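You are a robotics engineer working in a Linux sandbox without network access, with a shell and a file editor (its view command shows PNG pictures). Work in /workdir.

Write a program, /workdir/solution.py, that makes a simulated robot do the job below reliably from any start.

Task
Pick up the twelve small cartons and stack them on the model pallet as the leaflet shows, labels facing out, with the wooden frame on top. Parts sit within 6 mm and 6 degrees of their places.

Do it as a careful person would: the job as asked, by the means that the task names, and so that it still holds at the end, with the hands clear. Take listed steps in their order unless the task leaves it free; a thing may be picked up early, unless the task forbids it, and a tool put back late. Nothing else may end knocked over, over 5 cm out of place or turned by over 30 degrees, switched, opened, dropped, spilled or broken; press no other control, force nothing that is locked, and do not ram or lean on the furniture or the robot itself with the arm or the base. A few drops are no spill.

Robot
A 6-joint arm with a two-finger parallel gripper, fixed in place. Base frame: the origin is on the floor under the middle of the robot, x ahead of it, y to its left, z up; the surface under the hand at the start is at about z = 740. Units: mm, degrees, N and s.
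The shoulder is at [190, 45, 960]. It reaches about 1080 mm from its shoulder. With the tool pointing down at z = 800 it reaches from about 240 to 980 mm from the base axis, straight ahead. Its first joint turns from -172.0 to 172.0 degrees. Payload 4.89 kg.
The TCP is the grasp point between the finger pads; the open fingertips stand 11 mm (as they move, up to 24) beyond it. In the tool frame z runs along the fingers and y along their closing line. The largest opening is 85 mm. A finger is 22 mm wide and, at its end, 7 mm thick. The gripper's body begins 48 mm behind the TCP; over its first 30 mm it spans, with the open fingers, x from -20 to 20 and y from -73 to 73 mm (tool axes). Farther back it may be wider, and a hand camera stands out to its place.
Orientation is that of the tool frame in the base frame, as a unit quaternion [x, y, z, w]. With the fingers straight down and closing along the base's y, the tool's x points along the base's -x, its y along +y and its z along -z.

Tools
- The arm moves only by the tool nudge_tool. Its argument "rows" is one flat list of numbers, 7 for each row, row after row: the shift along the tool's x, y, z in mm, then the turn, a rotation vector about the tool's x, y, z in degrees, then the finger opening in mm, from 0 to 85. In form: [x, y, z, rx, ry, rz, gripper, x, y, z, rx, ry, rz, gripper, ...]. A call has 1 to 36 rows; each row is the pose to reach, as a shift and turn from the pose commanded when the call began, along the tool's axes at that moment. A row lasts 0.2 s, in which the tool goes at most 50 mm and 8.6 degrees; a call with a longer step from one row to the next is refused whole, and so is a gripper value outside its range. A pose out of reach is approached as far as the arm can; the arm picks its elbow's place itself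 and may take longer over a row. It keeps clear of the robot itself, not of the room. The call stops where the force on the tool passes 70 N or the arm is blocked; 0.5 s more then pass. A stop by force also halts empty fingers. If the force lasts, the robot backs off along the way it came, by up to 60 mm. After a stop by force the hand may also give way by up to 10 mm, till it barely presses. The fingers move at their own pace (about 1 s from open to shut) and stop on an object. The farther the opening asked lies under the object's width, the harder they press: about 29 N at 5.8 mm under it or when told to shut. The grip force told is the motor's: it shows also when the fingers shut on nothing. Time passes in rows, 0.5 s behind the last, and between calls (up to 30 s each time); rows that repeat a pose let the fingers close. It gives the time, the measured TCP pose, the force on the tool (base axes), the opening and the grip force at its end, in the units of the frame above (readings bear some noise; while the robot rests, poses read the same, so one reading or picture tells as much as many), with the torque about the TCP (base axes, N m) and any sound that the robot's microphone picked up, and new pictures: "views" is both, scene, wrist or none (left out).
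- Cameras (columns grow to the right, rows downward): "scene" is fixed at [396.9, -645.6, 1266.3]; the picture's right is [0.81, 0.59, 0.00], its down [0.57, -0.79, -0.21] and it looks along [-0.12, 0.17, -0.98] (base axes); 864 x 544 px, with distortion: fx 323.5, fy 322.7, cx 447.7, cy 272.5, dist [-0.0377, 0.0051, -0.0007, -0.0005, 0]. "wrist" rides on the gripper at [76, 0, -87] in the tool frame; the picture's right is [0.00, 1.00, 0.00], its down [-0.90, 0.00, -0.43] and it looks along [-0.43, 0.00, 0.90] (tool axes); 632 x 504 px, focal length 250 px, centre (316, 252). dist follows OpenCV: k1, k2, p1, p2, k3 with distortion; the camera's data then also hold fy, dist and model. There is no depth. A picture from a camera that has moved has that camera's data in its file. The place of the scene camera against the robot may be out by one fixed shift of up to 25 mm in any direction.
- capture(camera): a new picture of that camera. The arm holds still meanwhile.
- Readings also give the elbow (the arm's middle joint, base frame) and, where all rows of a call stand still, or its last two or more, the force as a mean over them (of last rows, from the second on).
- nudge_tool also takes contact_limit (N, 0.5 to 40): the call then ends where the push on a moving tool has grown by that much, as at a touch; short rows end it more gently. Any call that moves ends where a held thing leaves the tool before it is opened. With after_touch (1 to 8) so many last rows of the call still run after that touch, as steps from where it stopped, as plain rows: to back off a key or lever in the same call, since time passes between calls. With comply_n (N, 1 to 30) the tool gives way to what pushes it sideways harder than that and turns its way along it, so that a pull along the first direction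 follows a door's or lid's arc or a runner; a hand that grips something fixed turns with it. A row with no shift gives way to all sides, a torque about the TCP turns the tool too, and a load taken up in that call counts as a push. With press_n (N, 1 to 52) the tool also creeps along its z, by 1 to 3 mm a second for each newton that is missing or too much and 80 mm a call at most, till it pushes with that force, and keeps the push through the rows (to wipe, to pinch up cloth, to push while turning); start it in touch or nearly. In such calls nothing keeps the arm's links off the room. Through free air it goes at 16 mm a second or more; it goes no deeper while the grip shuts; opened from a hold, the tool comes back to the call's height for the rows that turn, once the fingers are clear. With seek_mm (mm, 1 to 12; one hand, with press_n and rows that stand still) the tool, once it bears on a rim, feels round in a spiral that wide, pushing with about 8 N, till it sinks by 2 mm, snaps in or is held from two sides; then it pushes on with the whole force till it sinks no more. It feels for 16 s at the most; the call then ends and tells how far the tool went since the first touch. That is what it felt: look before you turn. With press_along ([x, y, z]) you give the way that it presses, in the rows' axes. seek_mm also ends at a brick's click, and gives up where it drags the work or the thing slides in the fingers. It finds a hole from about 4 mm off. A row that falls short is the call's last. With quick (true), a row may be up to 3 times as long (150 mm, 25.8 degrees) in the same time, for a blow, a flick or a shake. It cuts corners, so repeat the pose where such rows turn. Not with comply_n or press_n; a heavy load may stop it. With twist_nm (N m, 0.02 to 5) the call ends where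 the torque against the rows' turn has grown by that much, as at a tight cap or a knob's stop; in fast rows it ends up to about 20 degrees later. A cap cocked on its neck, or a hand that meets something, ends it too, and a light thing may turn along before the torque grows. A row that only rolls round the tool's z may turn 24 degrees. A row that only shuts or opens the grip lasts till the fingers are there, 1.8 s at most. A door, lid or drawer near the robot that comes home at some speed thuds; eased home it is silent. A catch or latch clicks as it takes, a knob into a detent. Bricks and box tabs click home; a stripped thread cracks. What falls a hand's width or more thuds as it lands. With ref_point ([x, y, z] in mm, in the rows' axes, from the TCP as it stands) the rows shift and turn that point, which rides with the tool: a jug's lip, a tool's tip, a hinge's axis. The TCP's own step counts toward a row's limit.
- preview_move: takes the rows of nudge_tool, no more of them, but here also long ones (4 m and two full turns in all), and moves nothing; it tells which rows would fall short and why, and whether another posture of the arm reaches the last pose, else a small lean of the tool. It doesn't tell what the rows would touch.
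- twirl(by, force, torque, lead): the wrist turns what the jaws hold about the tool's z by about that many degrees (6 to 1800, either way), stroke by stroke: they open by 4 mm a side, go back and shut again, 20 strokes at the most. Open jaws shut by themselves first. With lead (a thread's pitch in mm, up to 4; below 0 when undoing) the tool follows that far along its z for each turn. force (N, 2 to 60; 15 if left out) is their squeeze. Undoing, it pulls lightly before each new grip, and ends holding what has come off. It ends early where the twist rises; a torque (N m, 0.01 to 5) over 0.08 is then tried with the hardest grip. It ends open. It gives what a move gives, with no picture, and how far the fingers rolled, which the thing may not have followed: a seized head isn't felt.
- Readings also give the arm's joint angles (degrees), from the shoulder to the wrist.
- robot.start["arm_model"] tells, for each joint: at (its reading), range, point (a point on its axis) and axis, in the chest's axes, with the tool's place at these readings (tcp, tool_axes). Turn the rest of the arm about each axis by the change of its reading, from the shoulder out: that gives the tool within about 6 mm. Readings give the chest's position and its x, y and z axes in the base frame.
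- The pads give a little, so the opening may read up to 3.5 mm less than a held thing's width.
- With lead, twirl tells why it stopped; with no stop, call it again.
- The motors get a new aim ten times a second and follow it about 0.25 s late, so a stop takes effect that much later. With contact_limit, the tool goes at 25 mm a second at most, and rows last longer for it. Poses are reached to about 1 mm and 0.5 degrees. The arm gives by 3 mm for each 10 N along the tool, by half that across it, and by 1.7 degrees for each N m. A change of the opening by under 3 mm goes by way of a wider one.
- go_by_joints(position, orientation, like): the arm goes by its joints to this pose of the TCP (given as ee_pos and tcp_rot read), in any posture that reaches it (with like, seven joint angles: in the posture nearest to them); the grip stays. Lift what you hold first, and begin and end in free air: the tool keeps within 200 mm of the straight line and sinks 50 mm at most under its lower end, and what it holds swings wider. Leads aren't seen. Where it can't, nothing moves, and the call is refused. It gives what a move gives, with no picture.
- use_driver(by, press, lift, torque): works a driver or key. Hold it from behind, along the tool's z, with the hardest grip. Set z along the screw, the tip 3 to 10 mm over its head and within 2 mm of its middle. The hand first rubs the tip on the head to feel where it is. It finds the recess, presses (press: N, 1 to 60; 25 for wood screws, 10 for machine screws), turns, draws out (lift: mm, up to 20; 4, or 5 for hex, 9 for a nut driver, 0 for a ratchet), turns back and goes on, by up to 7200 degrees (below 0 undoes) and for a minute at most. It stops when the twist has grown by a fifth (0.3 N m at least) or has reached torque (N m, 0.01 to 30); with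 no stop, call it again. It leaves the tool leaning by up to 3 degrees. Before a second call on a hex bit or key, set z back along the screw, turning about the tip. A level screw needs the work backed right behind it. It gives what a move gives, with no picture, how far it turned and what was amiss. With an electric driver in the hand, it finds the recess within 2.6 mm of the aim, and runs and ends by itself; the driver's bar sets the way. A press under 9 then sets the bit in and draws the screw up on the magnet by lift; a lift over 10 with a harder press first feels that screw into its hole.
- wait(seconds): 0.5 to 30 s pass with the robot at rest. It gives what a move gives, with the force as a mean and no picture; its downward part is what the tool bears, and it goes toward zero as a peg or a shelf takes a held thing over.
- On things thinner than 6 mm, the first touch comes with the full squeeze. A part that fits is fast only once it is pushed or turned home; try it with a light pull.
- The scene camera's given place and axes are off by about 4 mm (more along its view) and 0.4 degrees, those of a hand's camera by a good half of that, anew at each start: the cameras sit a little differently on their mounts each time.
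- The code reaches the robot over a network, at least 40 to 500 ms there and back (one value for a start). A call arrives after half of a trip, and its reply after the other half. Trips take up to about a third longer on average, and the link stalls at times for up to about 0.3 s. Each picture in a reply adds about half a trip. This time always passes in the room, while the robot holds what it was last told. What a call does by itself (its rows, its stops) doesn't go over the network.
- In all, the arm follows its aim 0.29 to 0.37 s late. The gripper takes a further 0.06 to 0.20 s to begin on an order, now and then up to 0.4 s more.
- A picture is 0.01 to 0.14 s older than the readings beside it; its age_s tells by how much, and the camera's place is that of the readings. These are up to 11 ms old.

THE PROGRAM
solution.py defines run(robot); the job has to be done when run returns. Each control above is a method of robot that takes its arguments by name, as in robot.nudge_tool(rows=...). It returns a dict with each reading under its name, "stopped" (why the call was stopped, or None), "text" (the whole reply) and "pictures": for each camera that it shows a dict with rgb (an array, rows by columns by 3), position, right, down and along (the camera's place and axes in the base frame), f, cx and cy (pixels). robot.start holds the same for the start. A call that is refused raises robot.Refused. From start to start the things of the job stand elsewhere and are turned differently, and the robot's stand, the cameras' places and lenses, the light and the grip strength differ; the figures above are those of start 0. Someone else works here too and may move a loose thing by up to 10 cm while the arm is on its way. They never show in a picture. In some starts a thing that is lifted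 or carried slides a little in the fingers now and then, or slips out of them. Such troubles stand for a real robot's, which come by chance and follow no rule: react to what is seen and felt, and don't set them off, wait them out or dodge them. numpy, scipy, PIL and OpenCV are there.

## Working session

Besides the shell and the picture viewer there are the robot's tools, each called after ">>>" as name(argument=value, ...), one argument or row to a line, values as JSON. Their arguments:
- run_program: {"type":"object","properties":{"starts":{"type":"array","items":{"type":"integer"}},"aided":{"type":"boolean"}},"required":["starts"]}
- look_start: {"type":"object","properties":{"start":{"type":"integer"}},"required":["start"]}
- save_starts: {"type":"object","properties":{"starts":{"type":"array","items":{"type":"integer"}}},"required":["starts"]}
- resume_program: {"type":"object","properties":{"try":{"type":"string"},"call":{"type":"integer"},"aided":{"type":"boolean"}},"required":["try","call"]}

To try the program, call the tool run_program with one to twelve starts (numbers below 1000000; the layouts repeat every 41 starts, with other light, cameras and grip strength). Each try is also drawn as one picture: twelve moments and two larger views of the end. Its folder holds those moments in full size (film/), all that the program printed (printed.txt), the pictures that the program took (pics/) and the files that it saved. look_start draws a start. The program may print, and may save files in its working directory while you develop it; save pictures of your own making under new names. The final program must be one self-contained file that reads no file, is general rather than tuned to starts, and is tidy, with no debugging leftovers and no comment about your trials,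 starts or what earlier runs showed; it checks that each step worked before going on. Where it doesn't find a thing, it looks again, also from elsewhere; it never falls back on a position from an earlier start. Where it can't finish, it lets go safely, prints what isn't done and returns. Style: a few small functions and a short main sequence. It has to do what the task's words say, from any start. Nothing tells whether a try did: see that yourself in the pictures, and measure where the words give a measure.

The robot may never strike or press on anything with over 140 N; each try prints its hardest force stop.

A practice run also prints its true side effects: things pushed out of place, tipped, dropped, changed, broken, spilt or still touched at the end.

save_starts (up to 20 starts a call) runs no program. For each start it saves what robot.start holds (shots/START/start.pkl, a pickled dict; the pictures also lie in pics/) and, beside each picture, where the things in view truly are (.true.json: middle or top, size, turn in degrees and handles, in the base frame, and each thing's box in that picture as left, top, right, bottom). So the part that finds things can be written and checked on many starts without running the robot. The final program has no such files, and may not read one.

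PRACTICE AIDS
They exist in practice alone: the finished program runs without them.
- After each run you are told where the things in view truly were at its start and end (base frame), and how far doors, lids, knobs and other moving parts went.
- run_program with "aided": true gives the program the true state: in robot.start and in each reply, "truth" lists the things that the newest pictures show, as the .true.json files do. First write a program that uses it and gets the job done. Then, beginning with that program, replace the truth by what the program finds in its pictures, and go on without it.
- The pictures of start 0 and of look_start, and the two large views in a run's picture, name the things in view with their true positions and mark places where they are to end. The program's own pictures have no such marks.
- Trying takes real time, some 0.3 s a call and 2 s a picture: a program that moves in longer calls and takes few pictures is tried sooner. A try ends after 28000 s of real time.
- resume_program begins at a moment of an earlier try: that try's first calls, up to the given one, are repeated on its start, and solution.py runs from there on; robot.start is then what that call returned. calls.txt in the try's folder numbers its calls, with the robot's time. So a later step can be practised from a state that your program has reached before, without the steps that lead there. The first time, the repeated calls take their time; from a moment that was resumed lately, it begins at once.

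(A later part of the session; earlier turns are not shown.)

```bash
cd /workdir; ls; ls runs src dev; cat src/1_shapes.py
```

```text
dev
pics
runs
shots
solution.py
src
start0
dev:
a.png
aided.py
b.png
common.py
m_scene_0.jpg
m_scene_12.jpg
m_scene_24.jpg
m_scene_36.jpg
m_wrist_0.jpg
m_wrist_12.jpg
m_wrist_24.jpg
m_wrist_36.jpg
mont.py
prof.py
t1.py

runs:
002_start1
004_start37
005_start26
006_start3
007_start0
008_start0

src:
1_shapes.py
2_vision.py
"""Stack twelve cartons on the model pallet as a pinwheel load and lay the frame on top.

Things are found by fitting their edges to pictures of the wrist camera, which is first
calibrated on the pallet. Every move is planned from the latest poses and checked by sight
and touch. Units are mm, degrees and N. A tool pose is [x, y, z, yaw, pitch]: the yaw is that of
the camera's side, and the pitch swings the fingertips toward that side.
"""
from collections import namedtuple
from dataclasses import dataclass, replace
from functools import cache
from itertools import combinations, product

import cv2
import numpy as np
from scipy.spatial.transform import Rotation

X, Y, Z = np.eye(3)
TABLE_GUESS = 740.0
WARM, YELLOW, BRIGHT = range(3)          # the channels in which edges are sought


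# ---------------------------------------------------------------- shapes and places

def spin(vector):
    """The rotation matrix of a rotation vector."""
    return cv2.Rodrigues(np.radians(np.array(vector, float)))[0]


def wrap(angle):
    return (angle + 180) % 360 - 180


def bearing(vector):
    return np.degrees(np.arctan2(vector[1], vector[0]))


def norm(vector):
    return np.linalg.norm(vector, axis=-1)


def edge(start, end, out, face, channel, contrast, spacing=5, other_face=(0, 0, 0)):
    """Samples of a line across which the channel falls by the contrast, going outward.

    They show where just one of the two faces is turned to the camera."""
    start, run = np.array(start, float), np.subtract(end, start)
    count = max(round(norm(run) / spacing), 1)
    return [[*(start + run * (i + 0.5) / count), *run / norm(run), *out, *face, *other_face, channel, contrast]
            for i in range(count)]


def outline(half, contrast, spacing, hole=False):
    """The edges of a block against the table, or those of an upright hole through it."""
    rows = []
    for (a, b), sign_a, sign_b in product(combinations(np.eye(3), 2), (-1, 1), (-1, 1)):
        if hole and not b[2]:
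            continue
        middle, run = (sign_a * a + sign_b * b) * half, np.cross(a, b) * half
        side, other = sign_a * a * (-1 if hole else 1), sign_b * b
        rows += edge(middle - run, middle + run, side + other, side, WARM, contrast, spacing, other)
    return rows


def patch(middle, a, b, channel, contrast, spacing):
    """The border of a rectangle with the half sides a and b, seen from the side of a x b."""
    face = np.cross(a, b) / norm(np.cross(a, b))
    return [row for out, run in ((a, b), (-a, b), (b, a), (-b, a))
            for row in edge(middle + out - run, middle + out + run, out / norm(out), face, channel, contrast, spacing)]


class Shape:
    """Blocks (lowest and highest corner) that fill a thing, and the edges that show of it."""

    def __init__(self, name, blocks, edges=(), spacing=10):
        self.name = name
        low, high = np.array(blocks, float).transpose(1, 0, 2)
        self.middles, self.halves = (low + high) / 2, abs(high - low) / 2
        self.half = abs(np.array(blocks)).max((0, 1))
        self.edges = np.array(edges, float)
        skin = []
        for middle, half in zip(self.middles, self.halves):
            grid = np.array(list(product(*[np.linspace(-1, 1, int(2 * h / spacing) + 2) for h in half])))
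            skin.append(middle + half * grid[abs(grid).max(1) == 1])
        self.skin = np.vstack(skin)


def carton_shape():
    """The label is on the -y side; its yellow head folds over onto the top, beside the tape."""
    edges = outline(np.array([48.5, 24.3, 20.3]), 0.2, 8)
    edges += patch(np.array([0, -18, 21]), 20 * X, 7 * Y, YELLOW, 0.18, 3)
    edges += edge([-20, -25, 13], [20, -25, 13], -Z, -Y, YELLOW, 0.18)
    for start, end, y in ((-47, 47, 8), (-47, -23, -8), (23, 47, -8)):
        edges += edge([start, y, 21], [end, y, 21], Y * np.sign(y), Z, BRIGHT, 0.17)
    return Shape("carton", [([-50, -25, -21], [50, 25, 21])], edges)


def frame_shape():
    bars = [(spin(Z * yaw) @ [-52, -76, -8], spin(Z * yaw) @ [52, -52, 8]) for yaw in range(0, 360, 90)]
    corners = [(spin(Z * yaw) @ [52, 52, -8], spin(Z * yaw) @ [76, 76, 8]) for yaw in range(0, 360, 90)]
    edges = outline(np.array([76, 76, 8]), 0.18, 8) + outline(np.array([52, 52, 8]), 0.18, 8, hole=True)
    return Shape("frame", bars + corners, edges)


def pallet_shape():
    """The origin is the middle of the deck, 27 mm over the table; an orange holder lies below."""
    edges = patch(-24 * Z, 104 * X, 94 * Y, WARM, 0.5, 25)
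    for sign in (-1, 1):
        edges += edge([-78, 80 * sign, 0], [78, 80 * sign, 0], sign * Y, Z, WARM, -0.35)
        for y in np.linspace(-67, 67, 5):
            edges += edge([80 * sign, y - 11, 0], [80 * sign, y + 11, 0], sign * X, Z, WARM, -0.35)
            if y * sign < 60:
                edges += edge([-55, y + 13 * sign, 0], [55, y + 13 * sign, 0], sign * Y, Z, BRIGHT, 0.5, 12)
    return Shape("pallet", [([-80, -80, -27], [80, 80, 0]), ([-104, -94, -27], [104, 94, -14])], edges, 40)


def leaflet_shape():
    """The origin is the middle of the sheet's foot; y runs up the sheet."""
    edges = edge([-210, 0, 0], [210, 0, 0], -Y, Z, BRIGHT, 0.4, 12)
    for sign in (-1, 1):
        edges += edge([210 * sign, 0, 0], [210 * sign, 160, 0], sign * X, Z, BRIGHT, 0.4, 12)
    return Shape("leaflet", [([-210, 0, -30], [210, 330, 0])], edges, 100)


def fingertip(opening):
    """How far the fingertips stand beyond the TCP; the linkage swings them out as they shut."""
    return np.sqrt(57.5 ** 2 - (opening / 2 - 5.5) ** 2) - 33


@cache
def hand_shape(opening):
    y, tip = opening / 2, fingertip(opening)
    blocks = [([-20, -73, -95], [20, 73, -48]), ([-57, -40, -135], [40, 40, -83]), ([55, -16, -120], [101, 16, -83])]
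    for side in (-1, 1):
        blocks += [([-11, side * y, tip - 38], [11, side * (y + 14), tip]),
                   ([-20, side * y, -48], [20, side * (y + 34), tip - 38])]
    return Shape("hand", blocks, spacing=13)


CARTON, FRAME, PALLET, LEAFLET = carton_shape(), frame_shape(), pallet_shape(), leaflet_shape()
DECK_HEIGHT = 27
LEAFLET_SLOPE = 54


@dataclass(eq=False)
class Thing:
    """A shape at a place. Its grain is the size of a pixel in the picture that showed it there."""
    shape: Shape
    at: np.ndarray
    axes: np.ndarray
    grain: float = np.inf

    def world(self, points):
        return self.at + np.asarray(points) @ self.axes.T

    def moved(self, shift, turn=(0, 0, 0)):
        return replace(self, at=self.at + shift, axes=spin(turn) @ self.axes)

    @property
    def height(self):
        """From its middle up to its highest corner."""
        return abs(self.axes[2]) @ self.shape.half


def offset(thing, other):
    """How far two poses of a thing lie apart, and by how many degrees; the frame fits any way round."""
    turn = thing.axes.T @ other.axes
    if thing.shape is FRAME:
        cosine = abs(turn).max(1).sum()
    else:
        cosine = np.trace(turn)
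    return norm(thing.at - other.at), np.degrees(np.arccos(np.clip((cosine - 1) / 2, -1, 1)))


def blocks_of(things):
    """Middles, axes and half sizes of all blocks of these things."""
    return (np.vstack([t.world(t.shape.middles) for t in things]),
            np.array([t.axes for t in things for _ in t.shape.halves]),
            np.vstack([t.shape.halves for t in things]))


def gap(points, things):
    """The least room between the points and the things; negative where a point is inside one."""
    middle = points.mean(0)
    spread = norm(points - middle).max()
    things = [t for t in things if norm(t.at - middle) < spread + norm(t.shape.half) + 70]
    if not things:
        return np.inf
    middles, axes, halves = blocks_of(things)
    beyond = abs((points - middles[:, None]) @ axes) - halves[:, None]
    return (norm(np.maximum(beyond, 0)) + np.minimum(beyond.max(-1), 0)).min()


def room(thing, others):
    return gap(thing.world(thing.shape.skin), others)
```

```bash
cd /workdir; cat src/2_vision.py; cat dev/common.py
```

```text
# ---------------------------------------------------------------- seeing

Sighting = namedtuple("Sighting", "thing match shown")
FLAT, FREE = np.array([1, 1, 0, 0, 0, 1]), np.ones(6)       # which of three shifts and three turns a fit may use


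class View:
    """A picture as three channels that shade hardly changes, with its camera and the hand before it."""

    def __init__(self, picture, hand=None):
        rgb = np.ascontiguousarray(picture["rgb"], np.float32)
        self.focal = np.array([picture["f"], picture.get("fy", picture["f"])], float)
        self.centre = np.array([picture["cx"], picture["cy"]], float) - 0.5
        if picture.get("dist") is not None:
            lens = np.vstack([np.c_[np.diag(self.focal), self.centre], Z])
            rgb = cv2.undistort(rgb, lens, np.array(picture["dist"], float))
        red, green, blue = cv2.split(cv2.GaussianBlur(rgb, (0, 0), 0.7))
        total = red + green + blue + 30
        self.channels = np.vstack([(red - blue) / total, (2 * green - red - blue) / total, np.log(green + 10)])
        self.size = np.array(green.shape[::-1])
        self.given = (np.array(picture["position"], float),
                      np.array([picture["right"], picture["down"], picture["along"]], float))
        self.hand = [hand] if hand else []
        self.adjust(np.zeros(6))

    def adjust(self, mount):
        """Correct the camera's given place by a shift and a turn in its own axes."""
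        position, axes = self.given
        self.position, self.axes = position + mount[:3] @ axes, spin(mount[3:]) @ axes
        return self

    def pixels(self, points):
        local = (points - self.position) @ self.axes.T
        return local[..., :2] / np.maximum(local[..., 2:], 1) * self.focal + self.centre

    def holds(self, points):
        pixels = self.pixels(points)
        return ((pixels > 3) & (pixels < self.size - 4)).all(-1)

    def grain(self, point):
        return norm(point - self.position) / self.focal[0]

    def read(self, columns, rows, channel):
        rows = np.clip(rows, 0, self.size[1] - 1) + np.float32(channel * self.size[1])
        return cv2.remap(self.channels, np.float32(columns), np.float32(rows), cv2.INTER_LINEAR,
                         borderMode=cv2.BORDER_REPLICATE)

    def first_hit(self, points, things):
        """Where the sight line to each point first meets a thing, as a share of the way to the point."""
        if not things:
            return np.full(len(points), np.inf)
        middles, axes, halves = blocks_of(things)
        start, run = (self.position - middles[:, None]) @ axes, (points - self.position) @ axes + 1e-9
        sides = np.stack([(-halves[:, None] - start) / run, (halves[:, None] - start) / run])
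        enter, leave = sides.min(0).max(-1), sides.max(0).min(-1)
        return np.where((enter < leave) & (enter > 0), enter, np.inf).min(0)


def shown_edges(view, thing, others):
    """The edge samples that the view should show, and their share of those turned toward it."""
    edges = thing.shape.edges
    points = thing.world(edges[:, :3])
    sight = (view.position - points) @ thing.axes
    facing = [(edges[:, i:i + 3] * sight).sum(1) / norm(sight) for i in (9, 12)]
    rim = edges[:, 12:15].any(1)
    turned = np.where(rim, facing[0] * facing[1] < 0, facing[0] > 0.3)
    hit = view.first_hit(points, others)
    shown = turned & view.holds(points) & (view.first_hit(points, view.hand) > 0.99)
    shown &= hit > 1 - 6 / norm(sight)
    return edges[shown & ~(rim & (hit < 9))], shown.sum() / max(turned.sum(), 1)


def find_edges(view, thing, edges, reach):
    """Search across each edge sample; gives the pixels found, the normals there and how sure each is."""
    pixels, ahead, outside = (view.pixels(thing.world(edges[:, :3] + step))
                              for step in (0, edges[:, 3:6], edges[:, 6:9]))
    normals = (ahead - pixels)[:, ::-1] * [1, -1]
    normals *= (np.sign((normals * (outside - pixels)).sum(1)) / (norm(normals) + 1e-9))[:, None]
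    reach = max(reach / view.grain(thing.at), 2.5)
    steps = np.arange(-np.ceil(reach) - 3, np.ceil(reach) + 3.1, 0.5)
    line = pixels[:, None] + normals[:, None] * steps[:, None]
    profile = view.read(line[..., 0], line[..., 1], edges[:, 15:16])
    fall, steps = (profile[:, :-6] - profile[:, 6:]) / edges[:, 16:17], steps[3:-3]
    best = 3 + (np.minimum(fall, 1.5) * (1 - 0.4 * abs(steps) / reach))[:, 3:-3].argmax(1)
    rows, around = np.arange(len(edges))[:, None], best[:, None] + np.arange(-3, 4)
    peak = fall[rows, around].max(1)
    weight = np.maximum(fall[rows, around] - 0.6 * peak[:, None], 1e-9)
    shift = (steps[around] * weight).sum(1) / weight.sum(1)
    return pixels + normals * shift[:, None], normals, np.clip(4 * peak - 1, 0, 1)


def misfit(view, thing, edges, found):
    """How many pixels each found edge lies off the thing's own; rounded rims count less."""
    pixels, normals, _ = found
    miss = ((view.pixels(thing.world(edges[:, :3])) - pixels) * normals).sum(1)
    return miss * np.where(edges[:, 12:15].any(1), 0.5, 1)


def solve(residuals, weights, spread, scale):
    """A robust least-squares step; spread says how far each unknown may be expected to go."""
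    free = np.diag(spread * 1.0)[spread > 0]
    base = residuals(0 * free[0])
    slope = np.array([(residuals(step * 0.01) - base) / 0.01 for step in free])
    x = np.zeros(len(free))
    for width in scale * np.array([4, 2, 1, 1, 1]):
        pull = slope * weights / (1 + ((base + x @ slope) / width) ** 2)
        x = np.linalg.solve(pull @ slope.T + np.eye(len(x)), -pull @ base)
    return x @ free


def fit(thing, views, others, free=FLAT, axes=np.eye(3), reaches=(8, 5, 3, 2)):
    """Draw a pose onto the edges in the views. The sighting tells what share of its edges were met."""
    for reach in (*reaches, 0):
        shown = [(view, *shown_edges(view, thing, others)) for view in views]
        seen = [(view, edges, find_edges(view, thing, edges, reach)) for view, edges, _ in shown if len(edges)]
        if sum(len(edges) for _, edges, _ in seen) < 15:
            return Sighting(thing, 0, 0)
        sure = np.concatenate([found[2] for _, _, found in seen])

        def residuals(x):
            trial = thing.moved(axes @ x[:3], axes @ x[3:])
            return np.concatenate([misfit(view, trial, edges, found) for view, edges, found in seen])

        if reach:
            x = solve(residuals, sure, 5 * free, max(reach / 4, 0.6))
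            thing = thing.moved(axes @ x[:3], axes @ x[3:])
    met = sure * (abs(residuals(np.zeros(6))) < 1.1)
    channels = np.concatenate([edges[:, 15] for _, edges, _ in seen])
    weakest = min(met[channels == c].mean() for c in range(3) if (channels == c).sum() >= 5)
    grain = min(view.grain(thing.at) for view, _, _ in seen)
    return Sighting(replace(thing, grain=grain), (met.mean() + weakest) / 2, max(share for _, _, share in shown))


def sweep(shape, views, places, attitudes, probe=5):
    """The poses among these places and attitudes whose edges best suit the views, best first."""
    places = places[np.any([view.holds(places) for view in views], axis=0)]
    if not len(places):
        return
    edges = shape.edges[::2]
    scores = np.zeros((len(attitudes), len(places)))
    for view in views:
        inside = view.holds(places)
        middles = np.float32((places[inside] - view.position) @ view.axes.T)
        for score, axes in zip(scores, attitudes * bool(inside.any())):
            sides = []
            for step in (-probe, probe):
                arms = np.float32((edges[:, :3] + step * edges[:, 6:9]) @ (view.axes @ axes).T)
                depth = np.maximum(middles[:, 2:] + arms[:, 2], 1)
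                sides.append(view.read(*[(middles[:, i:i + 1] + arms[:, i]) / depth * float(view.focal[i])
                                         + float(view.centre[i]) for i in (0, 1)], edges[:, 15]))
            score[inside] += np.clip((sides[0] - sides[1]) / np.float32(edges[:, 16]), -1, 1).sum(1)
    best, attitude = scores.max(0), scores.argmax(0)
    while best.max() > 0.15 * len(edges):
        i = best.argmax()
        yield Thing(shape, places[i], attitudes[attitude[i]])
        best[norm(places - places[i]) < 25] = 0


def places_around(middle, radius, z, spacing=8):
    steps = np.arange(-radius, radius + 1, spacing)
    places = np.array(np.meshgrid(middle[0] + steps, middle[1] + steps, [z])).reshape(3, -1).T
    return places[norm(places[:, :2] - middle[:2]) <= radius]


def headings(span, step, axes=np.eye(3)):
    return [spin(Z * yaw) @ axes for yaw in np.arange(0, span, step)]


def calibrate(pallet, views, others):
    """Fit the pallet's pose and the error of the camera's mount together to views from all sides."""
    mount = np.zeros(6)
    for reach in (7, 5, 3, 2, 2):
        edges = [shown_edges(view.adjust(mount), pallet, others)[0] for view in views]
        seen = [(view, own, find_edges(view, pallet, own, reach)) for view, own in zip(views, edges) if len(own)]
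        sure = np.concatenate([found[2] for _, _, found in seen])

        def residuals(x):
            trial = pallet.moved(x[:3], x[3:6])
            return np.concatenate([misfit(view.adjust(mount + x[6:]), trial, own, found) for view, own, found in seen])

        x = solve(residuals, sure, np.array([9, 9, 9, 0, 0, 5, 3, 3, 3, 0.5, 0.5, 0.5]), max(reach / 4, 0.5))
        pallet, mount = pallet.moved(x[:3], x[3:6]), mount + x[6:]
    return pallet, mount, np.mean(sure * (abs(residuals(np.zeros(12))) < 1.1))

import pickle,json,numpy as np,cv2
def things(s):
    T={}
    for c in ['scene','wrist']:
        for x in json.load(open(f'/workdir/shots/{s}/pics/000_{c}.true.json'))['things']: T[(x['name'],tuple(x['centre']))]=x
    return list(T.values())
def start(s): return pickle.load(open(f'/workdir/shots/{s}/start.pkl','rb'))
def turn(yaw):
    c,s=np.cos(np.radians(yaw)),np.sin(np.radians(yaw))
    return np.array([[c,-s,0],[s,c,0],[0,0,1.]])
def load(run):
    L=pickle.load(open(f'/workdir/runs/{run}/log.pkl','rb'));k=0;out=[]
    for d in L:
        if d.get('cams'):
            k+=1;d['pictures']={}
            for c,m in d['cams'].items():
                d['pictures'][c]=dict(m,rgb=cv2.imread(f'/workdir/runs/{run}/pics/{k:03d}_{c}.png')[:,:,::-1].copy())
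            d['k']=k;out.append(d)
    return out
def proj(c,P):
    Q=(P-c['position'])@np.array([c['right'],c['down'],c['along']]).T
    x,y=Q[...,0]/Q[...,2],Q[...,1]/Q[...,2];r2=x*x+y*y;d=c.get('dist',[0,0]);k=1+d[0]*r2+d[1]*r2*r2
    return (c['f']*x*k+c['cx']).astype('f4'),(c.get('fy',c['f'])*y*k+c['cy']).astype('f4')
def rect(c,o,ex,ey,w,h,s,lines=10):
    a,b=np.meshgrid(np.arange(-w,w,1/s),np.arange(h,-h,-1/s))
    im=cv2.remap(c['rgb'][:,:,::-1],*proj(c,o+a[...,None]*ex+b[...,None]*ey),cv2.INTER_CUBIC)
    if lines:
      for v in range(-(w//lines)*lines,w,lines):
        for u in range(-(h//lines)*lines,h,lines): cv2.circle(im,(int((v+w)*s),int((h-u)*s)),2 if u==0 or v==0 else 1,(255,0,0),-1)
    return im
def sheet(ims,n,name='/workdir/dev/a.png'):
    ims=list(ims)
    while len(ims)%n: ims.append(ims[0]*0)
    cv2.imwrite(name,np.vstack([np.hstack(ims[i:i+n]) for i in range(0,len(ims),n)]))
import glob
def load(run):
    L=pickle.load(open(f'/workdir/runs/{run}/log.pkl','rb'));k=0;out=[]
    files={c:[(f,json.load(open(f))) for f in sorted(glob.glob(f'/workdir/runs/{run}/pics/*_{c}.json'))[1:]] for c in('scene','wrist')}
    for d in L:
        if d.get('cams'):
            k+=1;d['pictures']={}
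            for c,m in d['cams'].items():
                while files[c]:
                    f,j=files[c].pop(0)
                    if np.allclose(j['position'],m['position'],atol=.06) and abs(j['age_s']-m['age_s'])<1e-4: break
                d['pictures'][c]=dict(m,rgb=cv2.imread(f[:-4]+'png')[:,:,::-1].copy(),file=f[:-4]+'png')
            d['k']=k;out.append(d)
    return out
```

```bash
cd /workdir; cat dev/aided.py; cat dev/t1.py
```

```text
import numpy as np, pickle
from scipy.spatial.transform import Rotation as Rot

def turn(yaw):
    c,s=np.cos(np.radians(yaw)),np.sin(np.radians(yaw))
    return np.array([[c,-s,0],[s,c,0],[0,0,1.]])
def tool_axes(pose):
    return turn(pose[3])@np.diag([1.,-1,-1])@Rot.from_euler('y',pose[4],degrees=True).as_matrix()
def tip(opening):
    y=37-(85-opening)/2
    return 11+np.sqrt(57.5**2-y*y)-44
def wrap(a): return (a+180)%360-180
def kin(pose):
    R=tool_axes(pose);W=pose[:3]-242*R[:,2]-[60,0,960]
    j=np.arctan2(W[1],W[0])-np.arcsin(134/np.hypot(W[0],W[1]))
    u=np.array([np.cos(j),np.sin(j),0]);a=np.array([-u[1],u[0],0])
    e=np.cross(R[:,2],a);e/=np.linalg.norm(e);V=W-100*e
    return np.hypot(V@u,V[2]),np.degrees(j),np.degrees(np.arctan2(e@R[:,1],-e@R[:,0]))
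def ok(pose):
    e,j1,j6=kin(pose); return e<808 and abs(j6)<171
def grid(lo,hi,d):
    g=np.stack(np.meshgrid(*[np.linspace(a,b,int((b-a)/d)+2) for a,b in zip(lo,hi)]),-1).reshape(-1,3)
    return g[((g==lo)|(g==hi)).any(1)]
def handpts(o):
    h,t=o/2,tip(o)
    P=[grid([-11,h,t-38],[11,h+14,t],7),grid([-20,0,-48],[20,h+34,t-38],12),grid([-20,0,-95],[20,73,-45],15),grid([-57,0,-130],[101,30,-83],20)]
    P=np.vstack(P);return np.vstack([P,P*[1,-1,1]])
HP={o:handpts(o) for o in(58,62,68)}
def clear(pose,o,obs):
    P=HP[o]@tool_axes(pose).T+pose[:3];m=99
    for c,yaw,size in obs:
        if np.hypot(*(c-pose[:3])[:2])>260: continue
        m=min(m,(np.abs((P-c)@turn(yaw))-np.array(size)/2).max(1).min())
    return m

def run(robot):
    class S: r=robot.start; yaw=None; grip=85
    log=[]
    def now():
        R=Rot.from_quat(S.r['tcp_rot']).as_matrix();j=S.r['joint angles']
        yaw=np.degrees(np.arctan2(R[1,1],R[0,1]))+90; ref=j[0]+180-j[6]
        return np.array([*S.r['ee_pos'],ref+wrap(yaw-ref),np.degrees(np.arctan2(R[2,0],-R[2,2]))])
    def go(*goals,grip=None,step=45,hold=2,tag='',**kw):
        if grip is not None: S.grip=grip
        a=now();path=[]
        for g in goals:
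            g=np.array(g,float);e,j1,j6=kin(g);ref=j1+180-j6;g[3]=ref+wrap(g[3]-ref)
            n=int(max(np.linalg.norm((g-a)[:3])/step,np.linalg.norm((g-a)[3:])/7.5))+1
            path+=[a+(g-a)*i/n for i in range(1,n+1)];a=g
        path+=[a]*hold
        while path:
            p0=np.array(S.r['ee_pos']);R0=Rot.from_quat(S.r['tcp_rot']).as_matrix();y0=now()[3]
            n=0
            while n<min(36,len(path)) and abs(path[n][3]-y0)<165: n+=1
            rows=[[*(R0.T@(q[:3]-p0)),*Rot.from_matrix(R0.T@tool_axes(q)).as_rotvec(degrees=True),S.grip] for q in path[:n]]
            path=path[n:]
            k=dict(kw)
            if path: k.pop('views',None)
            S.r=r=robot.nudge_tool(rows=[float(x) for x in np.ravel(rows)],**k)
            d={a_:b for a_,b in r.items() if a_!='pictures'};d['tag']=tag;d['cams']={c:{a_:b for a_,b in p.items() if a_!='rgb'} for c,p in r.get('pictures',{}).items()};log.append(d)
            extra=[l for l in r['text'].split('\n') if l.split(':')[0] not in('time_s','ee_pos','tcp_rot','force','mean force','ft_torque','opening','grasp_force','joint angles','elbow','chest position','chest axes',"joints allow a turn about the tool's z of",'truth')]
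            print(len(log),r['time_s'],tag,np.round(now(),1),r['opening'],r['grasp_force'],r['force'],[x[:150] for x in extra])
            if r['stopped']: break
        return S.r
    def T(name): return [t for t in S.r['truth'] if t['name']==name]
    def near(name,p): return min(T(name),key=lambda t:np.linalg.norm(np.array(t['centre'])-p))
    world={}
    def note():
        for t in S.r['truth']: world[(t['name'],tuple(t['centre']))]=t
    note()
    try:
        for b in(-75,-45,-15):
            go([60+620*np.cos(np.radians(b)),620*np.sin(np.radians(b)),1090,b+180,0],views='both' if b==-15 else 'wrist',tag='survey');note()
        P=[t for t in world.values() if t['name']=='model pallet'][0];pc=np.array(P['centre'],float);py=P['yaw']
        for yaw,z in((135,860),(45,900),(225,900),(290,860)):
            go([*(pc+turn(yaw)@[-20,0,0])[:2],z,yaw,0],views='wrist',tag='calib');note()
        loose=[t for t in world.values() if t['name']=='small carton'];F=[t for t in world.values() if t['name']=='top frame'][0]
        print(len(loose),[t for t in world.values() if t['name']=='leaflet'])
        placed=[];box=lambda t:(np.array(t['centre'],float),t['yaw'],t['size'])
        while len(placed)<12:
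            n=len(placed);L=n//4;sg=(-1,1,-1)[L];k=(n%4)*sg+(1 if sg<0 else 1)
            sy=py+90*k;sp=pc+turn(sy)@[26.5*sg,-51.5,0];sp[2]=767+21+42*L
            best=None
            for t in loose:
                c=np.array(t['centre'],float)
                obs=[box(x) for x in loose+[F,P] if x is not t]+placed
                for flip in(0,180):
                  for off in(0,-10,10,-20,20,-28,28):
                    g=np.array([*(c+turn(t['yaw'])@[off,0,13]),t['yaw']+flip,0]);pl=np.array([*(sp+turn(sy)@[off,0,13]),sy+flip,0])
                    if not(ok(g) and ok(g+[0,0,80,0,0]) and ok(pl)) or clear(pl,62,placed)<4: continue
                    for o in(68,58):
                        cl=clear(g,o,obs)
                        cost=np.hypot(*(c-pc)[:2])+abs(off)*2+(68-o)*3+max(0,8-cl)*30
                        if best is None or cost<best[0]: best=(cost,t,flip,off,o,cl)
            if best is None:
                t=min(loose,key=lambda t:np.hypot(t['centre'][0]-60,t['centre'][1]))
                p=np.array(t['centre'],float);u=p-[60,0,p[2]];r=np.linalg.norm(u);u/=r;b=np.degrees(np.arctan2(u[1],u[0]))
                R=tool_axes([0,0,0,b+180,-45]);q=p+u*8+[0,0,21]-R[:,2]*24.5-R[:,0]*11
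                a=now();go([*a[:2],960,*a[3:]],[*(q-u*50)[:2],960,b+180,-45],[*(q+[0,0,25]-u*0),b+180,-45],grip=0,views='wrist',tag='predrag')
                go([*(q-[0,0,5]),b+180,-45],step=3,contact_limit=3,tag='touch')
                go(now()-[*(u*(r-860)),0,0],step=6,press_n=5,press_along=list(R.T@[0,0,-1]),tag='drag')
                go(now()+[0,0,80,0,0],views='wrist',tag='dragged')
                t.update(near('small carton',p-u*(r-860)));continue
            _,t,flip,off,o,cl=best;print('carton',n,t['centre'],t['yaw'],flip,off,o,cl)
            top=788+21+42*L
            for _ in range(3):
                c=np.array(t['centre'],float);g=np.array([*(c+turn(t['yaw'])@[off,0,13]),t['yaw']+flip,0])
                a=now();z=max(a[2],top+45)
                go([*a[:2],z,*a[3:]],[*g[:2],z,*g[3:]],g+[0,0,75,0,0],grip=o,views='wrist',tag='hover')
                cand=[x for x in T('small carton') if all(np.linalg.norm(np.array(x['centre'])-y['centre'])>5 for y in loose if y is not t) and np.abs(np.array(x['centre'])-pc)[:2].max()>75]
                t.update(min(cand,key=lambda x:np.linalg.norm(np.array(x['centre'])-c)))
                if np.linalg.norm(np.array(t['centre'])-c)<3: break
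                print('MOVED',c,t)
            go(g+[0,0,34,0,0],hold=0,tag='down')
            go(g,step=5,contact_limit=8,tag='down')
            go(now(),grip=40,hold=0,tag='shut')
            z=top+21+13+20
            pl=np.array([*(sp+turn(sy)@[off,0,13]),sy+flip,0])
            r=go([*g[:2],z,*g[3:]],[*pl[:2],z,*pl[3:]],views='wrist',tag='carry')
            if r['opening']<44 or r['stopped']:
                print('LOST');go(now()+[0,0,40,0,0],grip=85,views='both',tag='lost')
                cand=[x for x in T('small carton') if all(np.linalg.norm(np.array(x['centre'])-y['centre'])>3 for y in loose if y is not t) and all(np.linalg.norm(np.array(x['centre'])-y[0])>5 for y in placed)]
                print('LOST ->',cand)
                if len(cand)!=1 or cand[0]['tilt']>3 or cand[0]['centre'][2]>763: return
                t.update(cand[0]);continue
            h=near('small carton',now()[:3]);a=now();rel=turn(a[3]-flip).T@(np.array(h['centre'])-a[:3])
            print('INHAND',np.round(rel+[off,0,13],1),round(wrap(h['yaw']-a[3]+flip),1),h['tilt'])
            pl[:3]=sp-turn(sy)@[rel[0],0,rel[2]]
            out=turn(sy)@[3*sg,-3,0]
            go(pl+[*out[:2],z-pl[2],0,0],pl+[*out[:2],6,0,0],pl+[0,0,4,0,0],step=20,tag='lower')
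            go(pl-[0,0,4,0,0],step=1.5,contact_limit=2,tag='touch')
            go(now(),grip=62,hold=0,tag='open')
            go(now()+[0,0,80,0,0],views='wrist',tag='placed')
            h=near('small carton',sp);print('PLACED',np.round(np.array(h['centre'])-sp,1),wrap(h['yaw']-sy),h['tilt'])
            loose.remove(t);placed.append((sp,sy,[100,50,42]))
        best=None
        for _ in range(2):
            c=np.array(F['centre'],float)
            opts=[(np.array([*(c+turn(F['yaw']+90*k)@[0,-64,18.5]),F['yaw']+90*k+f,0]),f) for k in range(4) for f in(0,180)]
            g,f=min([x for x in opts if ok(x[0])],key=lambda x:abs(kin(x[0])[2])+np.hypot(x[0][0]-60,x[0][1]))
            a=now();go([*a[:2],max(a[2],950),*a[3:]],[*g[:2],950,*g[3:]],g+[0,0,90,0,0],grip=45,views='wrist',tag='fhover')
            F=near('top frame',c)
            if np.linalg.norm(F['centre']-c)<3: break
        go(g+[0,0,22,0,0],hold=0);go(g,step=4,contact_limit=8,tag='down');go(now(),grip=10,hold=0,tag='shut')
        pl=min([np.array([*(pc+turn(py+90*k)@[0,-64,0])[:2],893+8+18.5,py+90*k+f,0]) for k in range(4)],key=lambda x:abs(kin(x)[2]))
        go([*g[:2],950,*g[3:]],[*pl[:2],950,*pl[3:]],views='wrist',tag='fcarry')
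        print('INHAND',near('top frame',pc),now())
        go(pl+[0,0,8,0,0]);go(pl-[0,0,4,0,0],step=1.5,contact_limit=2,tag='touch');go(now(),grip=40,hold=0)
        go(now()+[0,0,80,0,0],views='wrist',tag='fplaced')
        print('PLACED',near('top frame',pc),pc)
        go([*pc[:2],1050,135,0],views='both',tag='end')
    finally:
        pickle.dump(log,open('log.pkl','wb'))
import sys,time; sys.path.insert(0,'/workdir/dev')
from common import *
exec(open('/workdir/src/1_shapes.py').read()+open('/workdir/src/2_vision.py').read())
np.set_printoptions(precision=2,suppress=True,linewidth=160)
def mkview(d,cam='wrist'):
    h=Thing(hand_shape(round(d['opening'])),np.array(d['ee_pos']),Rotation.from_quat(d['tcp_rot']).as_matrix())
    return View(d['pictures'][cam],h)
def tr(t):
    c=np.array(t['centre'],float);R=turn(t['yaw'])
    if t['name']=='small carton': return Thing(CARTON,c,R)
    if t['name']=='top frame': return Thing(FRAME,c,R)
    if t['name']=='model pallet': return Thing(PALLET,c+[0,0,12],R)
    return Thing(LEAFLET,c+R@[0,-96.5,-133],R@spin(X*54))
def draw(img,view,things,others=()):
    im=cv2.resize(img[:,:,::-1],None,fx=2,fy=2,interpolation=cv2.INTER_CUBIC)
    for t in things:
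        e,_=shown_edges(view,t,[o for o in list(things)+list(others) if o is not t])
        for p,c in zip(view.pixels(t.world(e[:,:3])),e[:,15]): cv2.circle(im,(int(p[0]*2+1),int(p[1]*2+1)),1,[(0,255,0),(255,0,0),(0,0,255)][int(c)],-1)
    return im
if __name__=='__main__':
    L=load('007_start0')
    cal=[d for d in L if d['tag']=='calib'];T=[tr(t) for t in L[1]['truth']]
    P=[t for t in T if t.shape is PALLET][0];O=[t for t in T if t is not P]
    t0=time.time();p,m,q=calibrate(P.moved([3,-2,0],[0,0,1]),[mkview(d) for d in cal+L[1:2]],O);print(p.at,bearing(p.axes[:,0]),m,q,time.time()-t0)
    for d in L:
        v=mkview(d).adjust(m);T=[tr(t) for t in d['truth']]+[p]*(not any(t['name']=='model pallet' for t in d['truth']))
        out=[]
        for t in T:
            if t.shape is PALLET: continue
            held=t.shape is CARTON and d['tag']=='carry' and norm(t.at-d['ee_pos'])<40
            t0=time.time();s=fit(t.moved([2,-2,0],[0,0,3]),[v],[o for o in T if o is not t],*((np.array([1,1,1,0,1,1]),v.hand[0].axes) if held else ()))
            if s.shown>.45: out.append('%s%s g%.1f m%.2f s%.2f e%.1f/%.1f'%(t.shape.name[0],'H'*int(held),s.thing.grain,s.match,s.shown,*offset(s.thing,t)))
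        print(d['k'],d['tag'],' | '.join(out))
    print(time.time()-t0)
    sheet([draw(L[k]['pictures']['wrist']['rgb'],mkview(L[k]).adjust(m),[tr(t) for t in L[k]['truth']]) for k in(1,3)],2)
```

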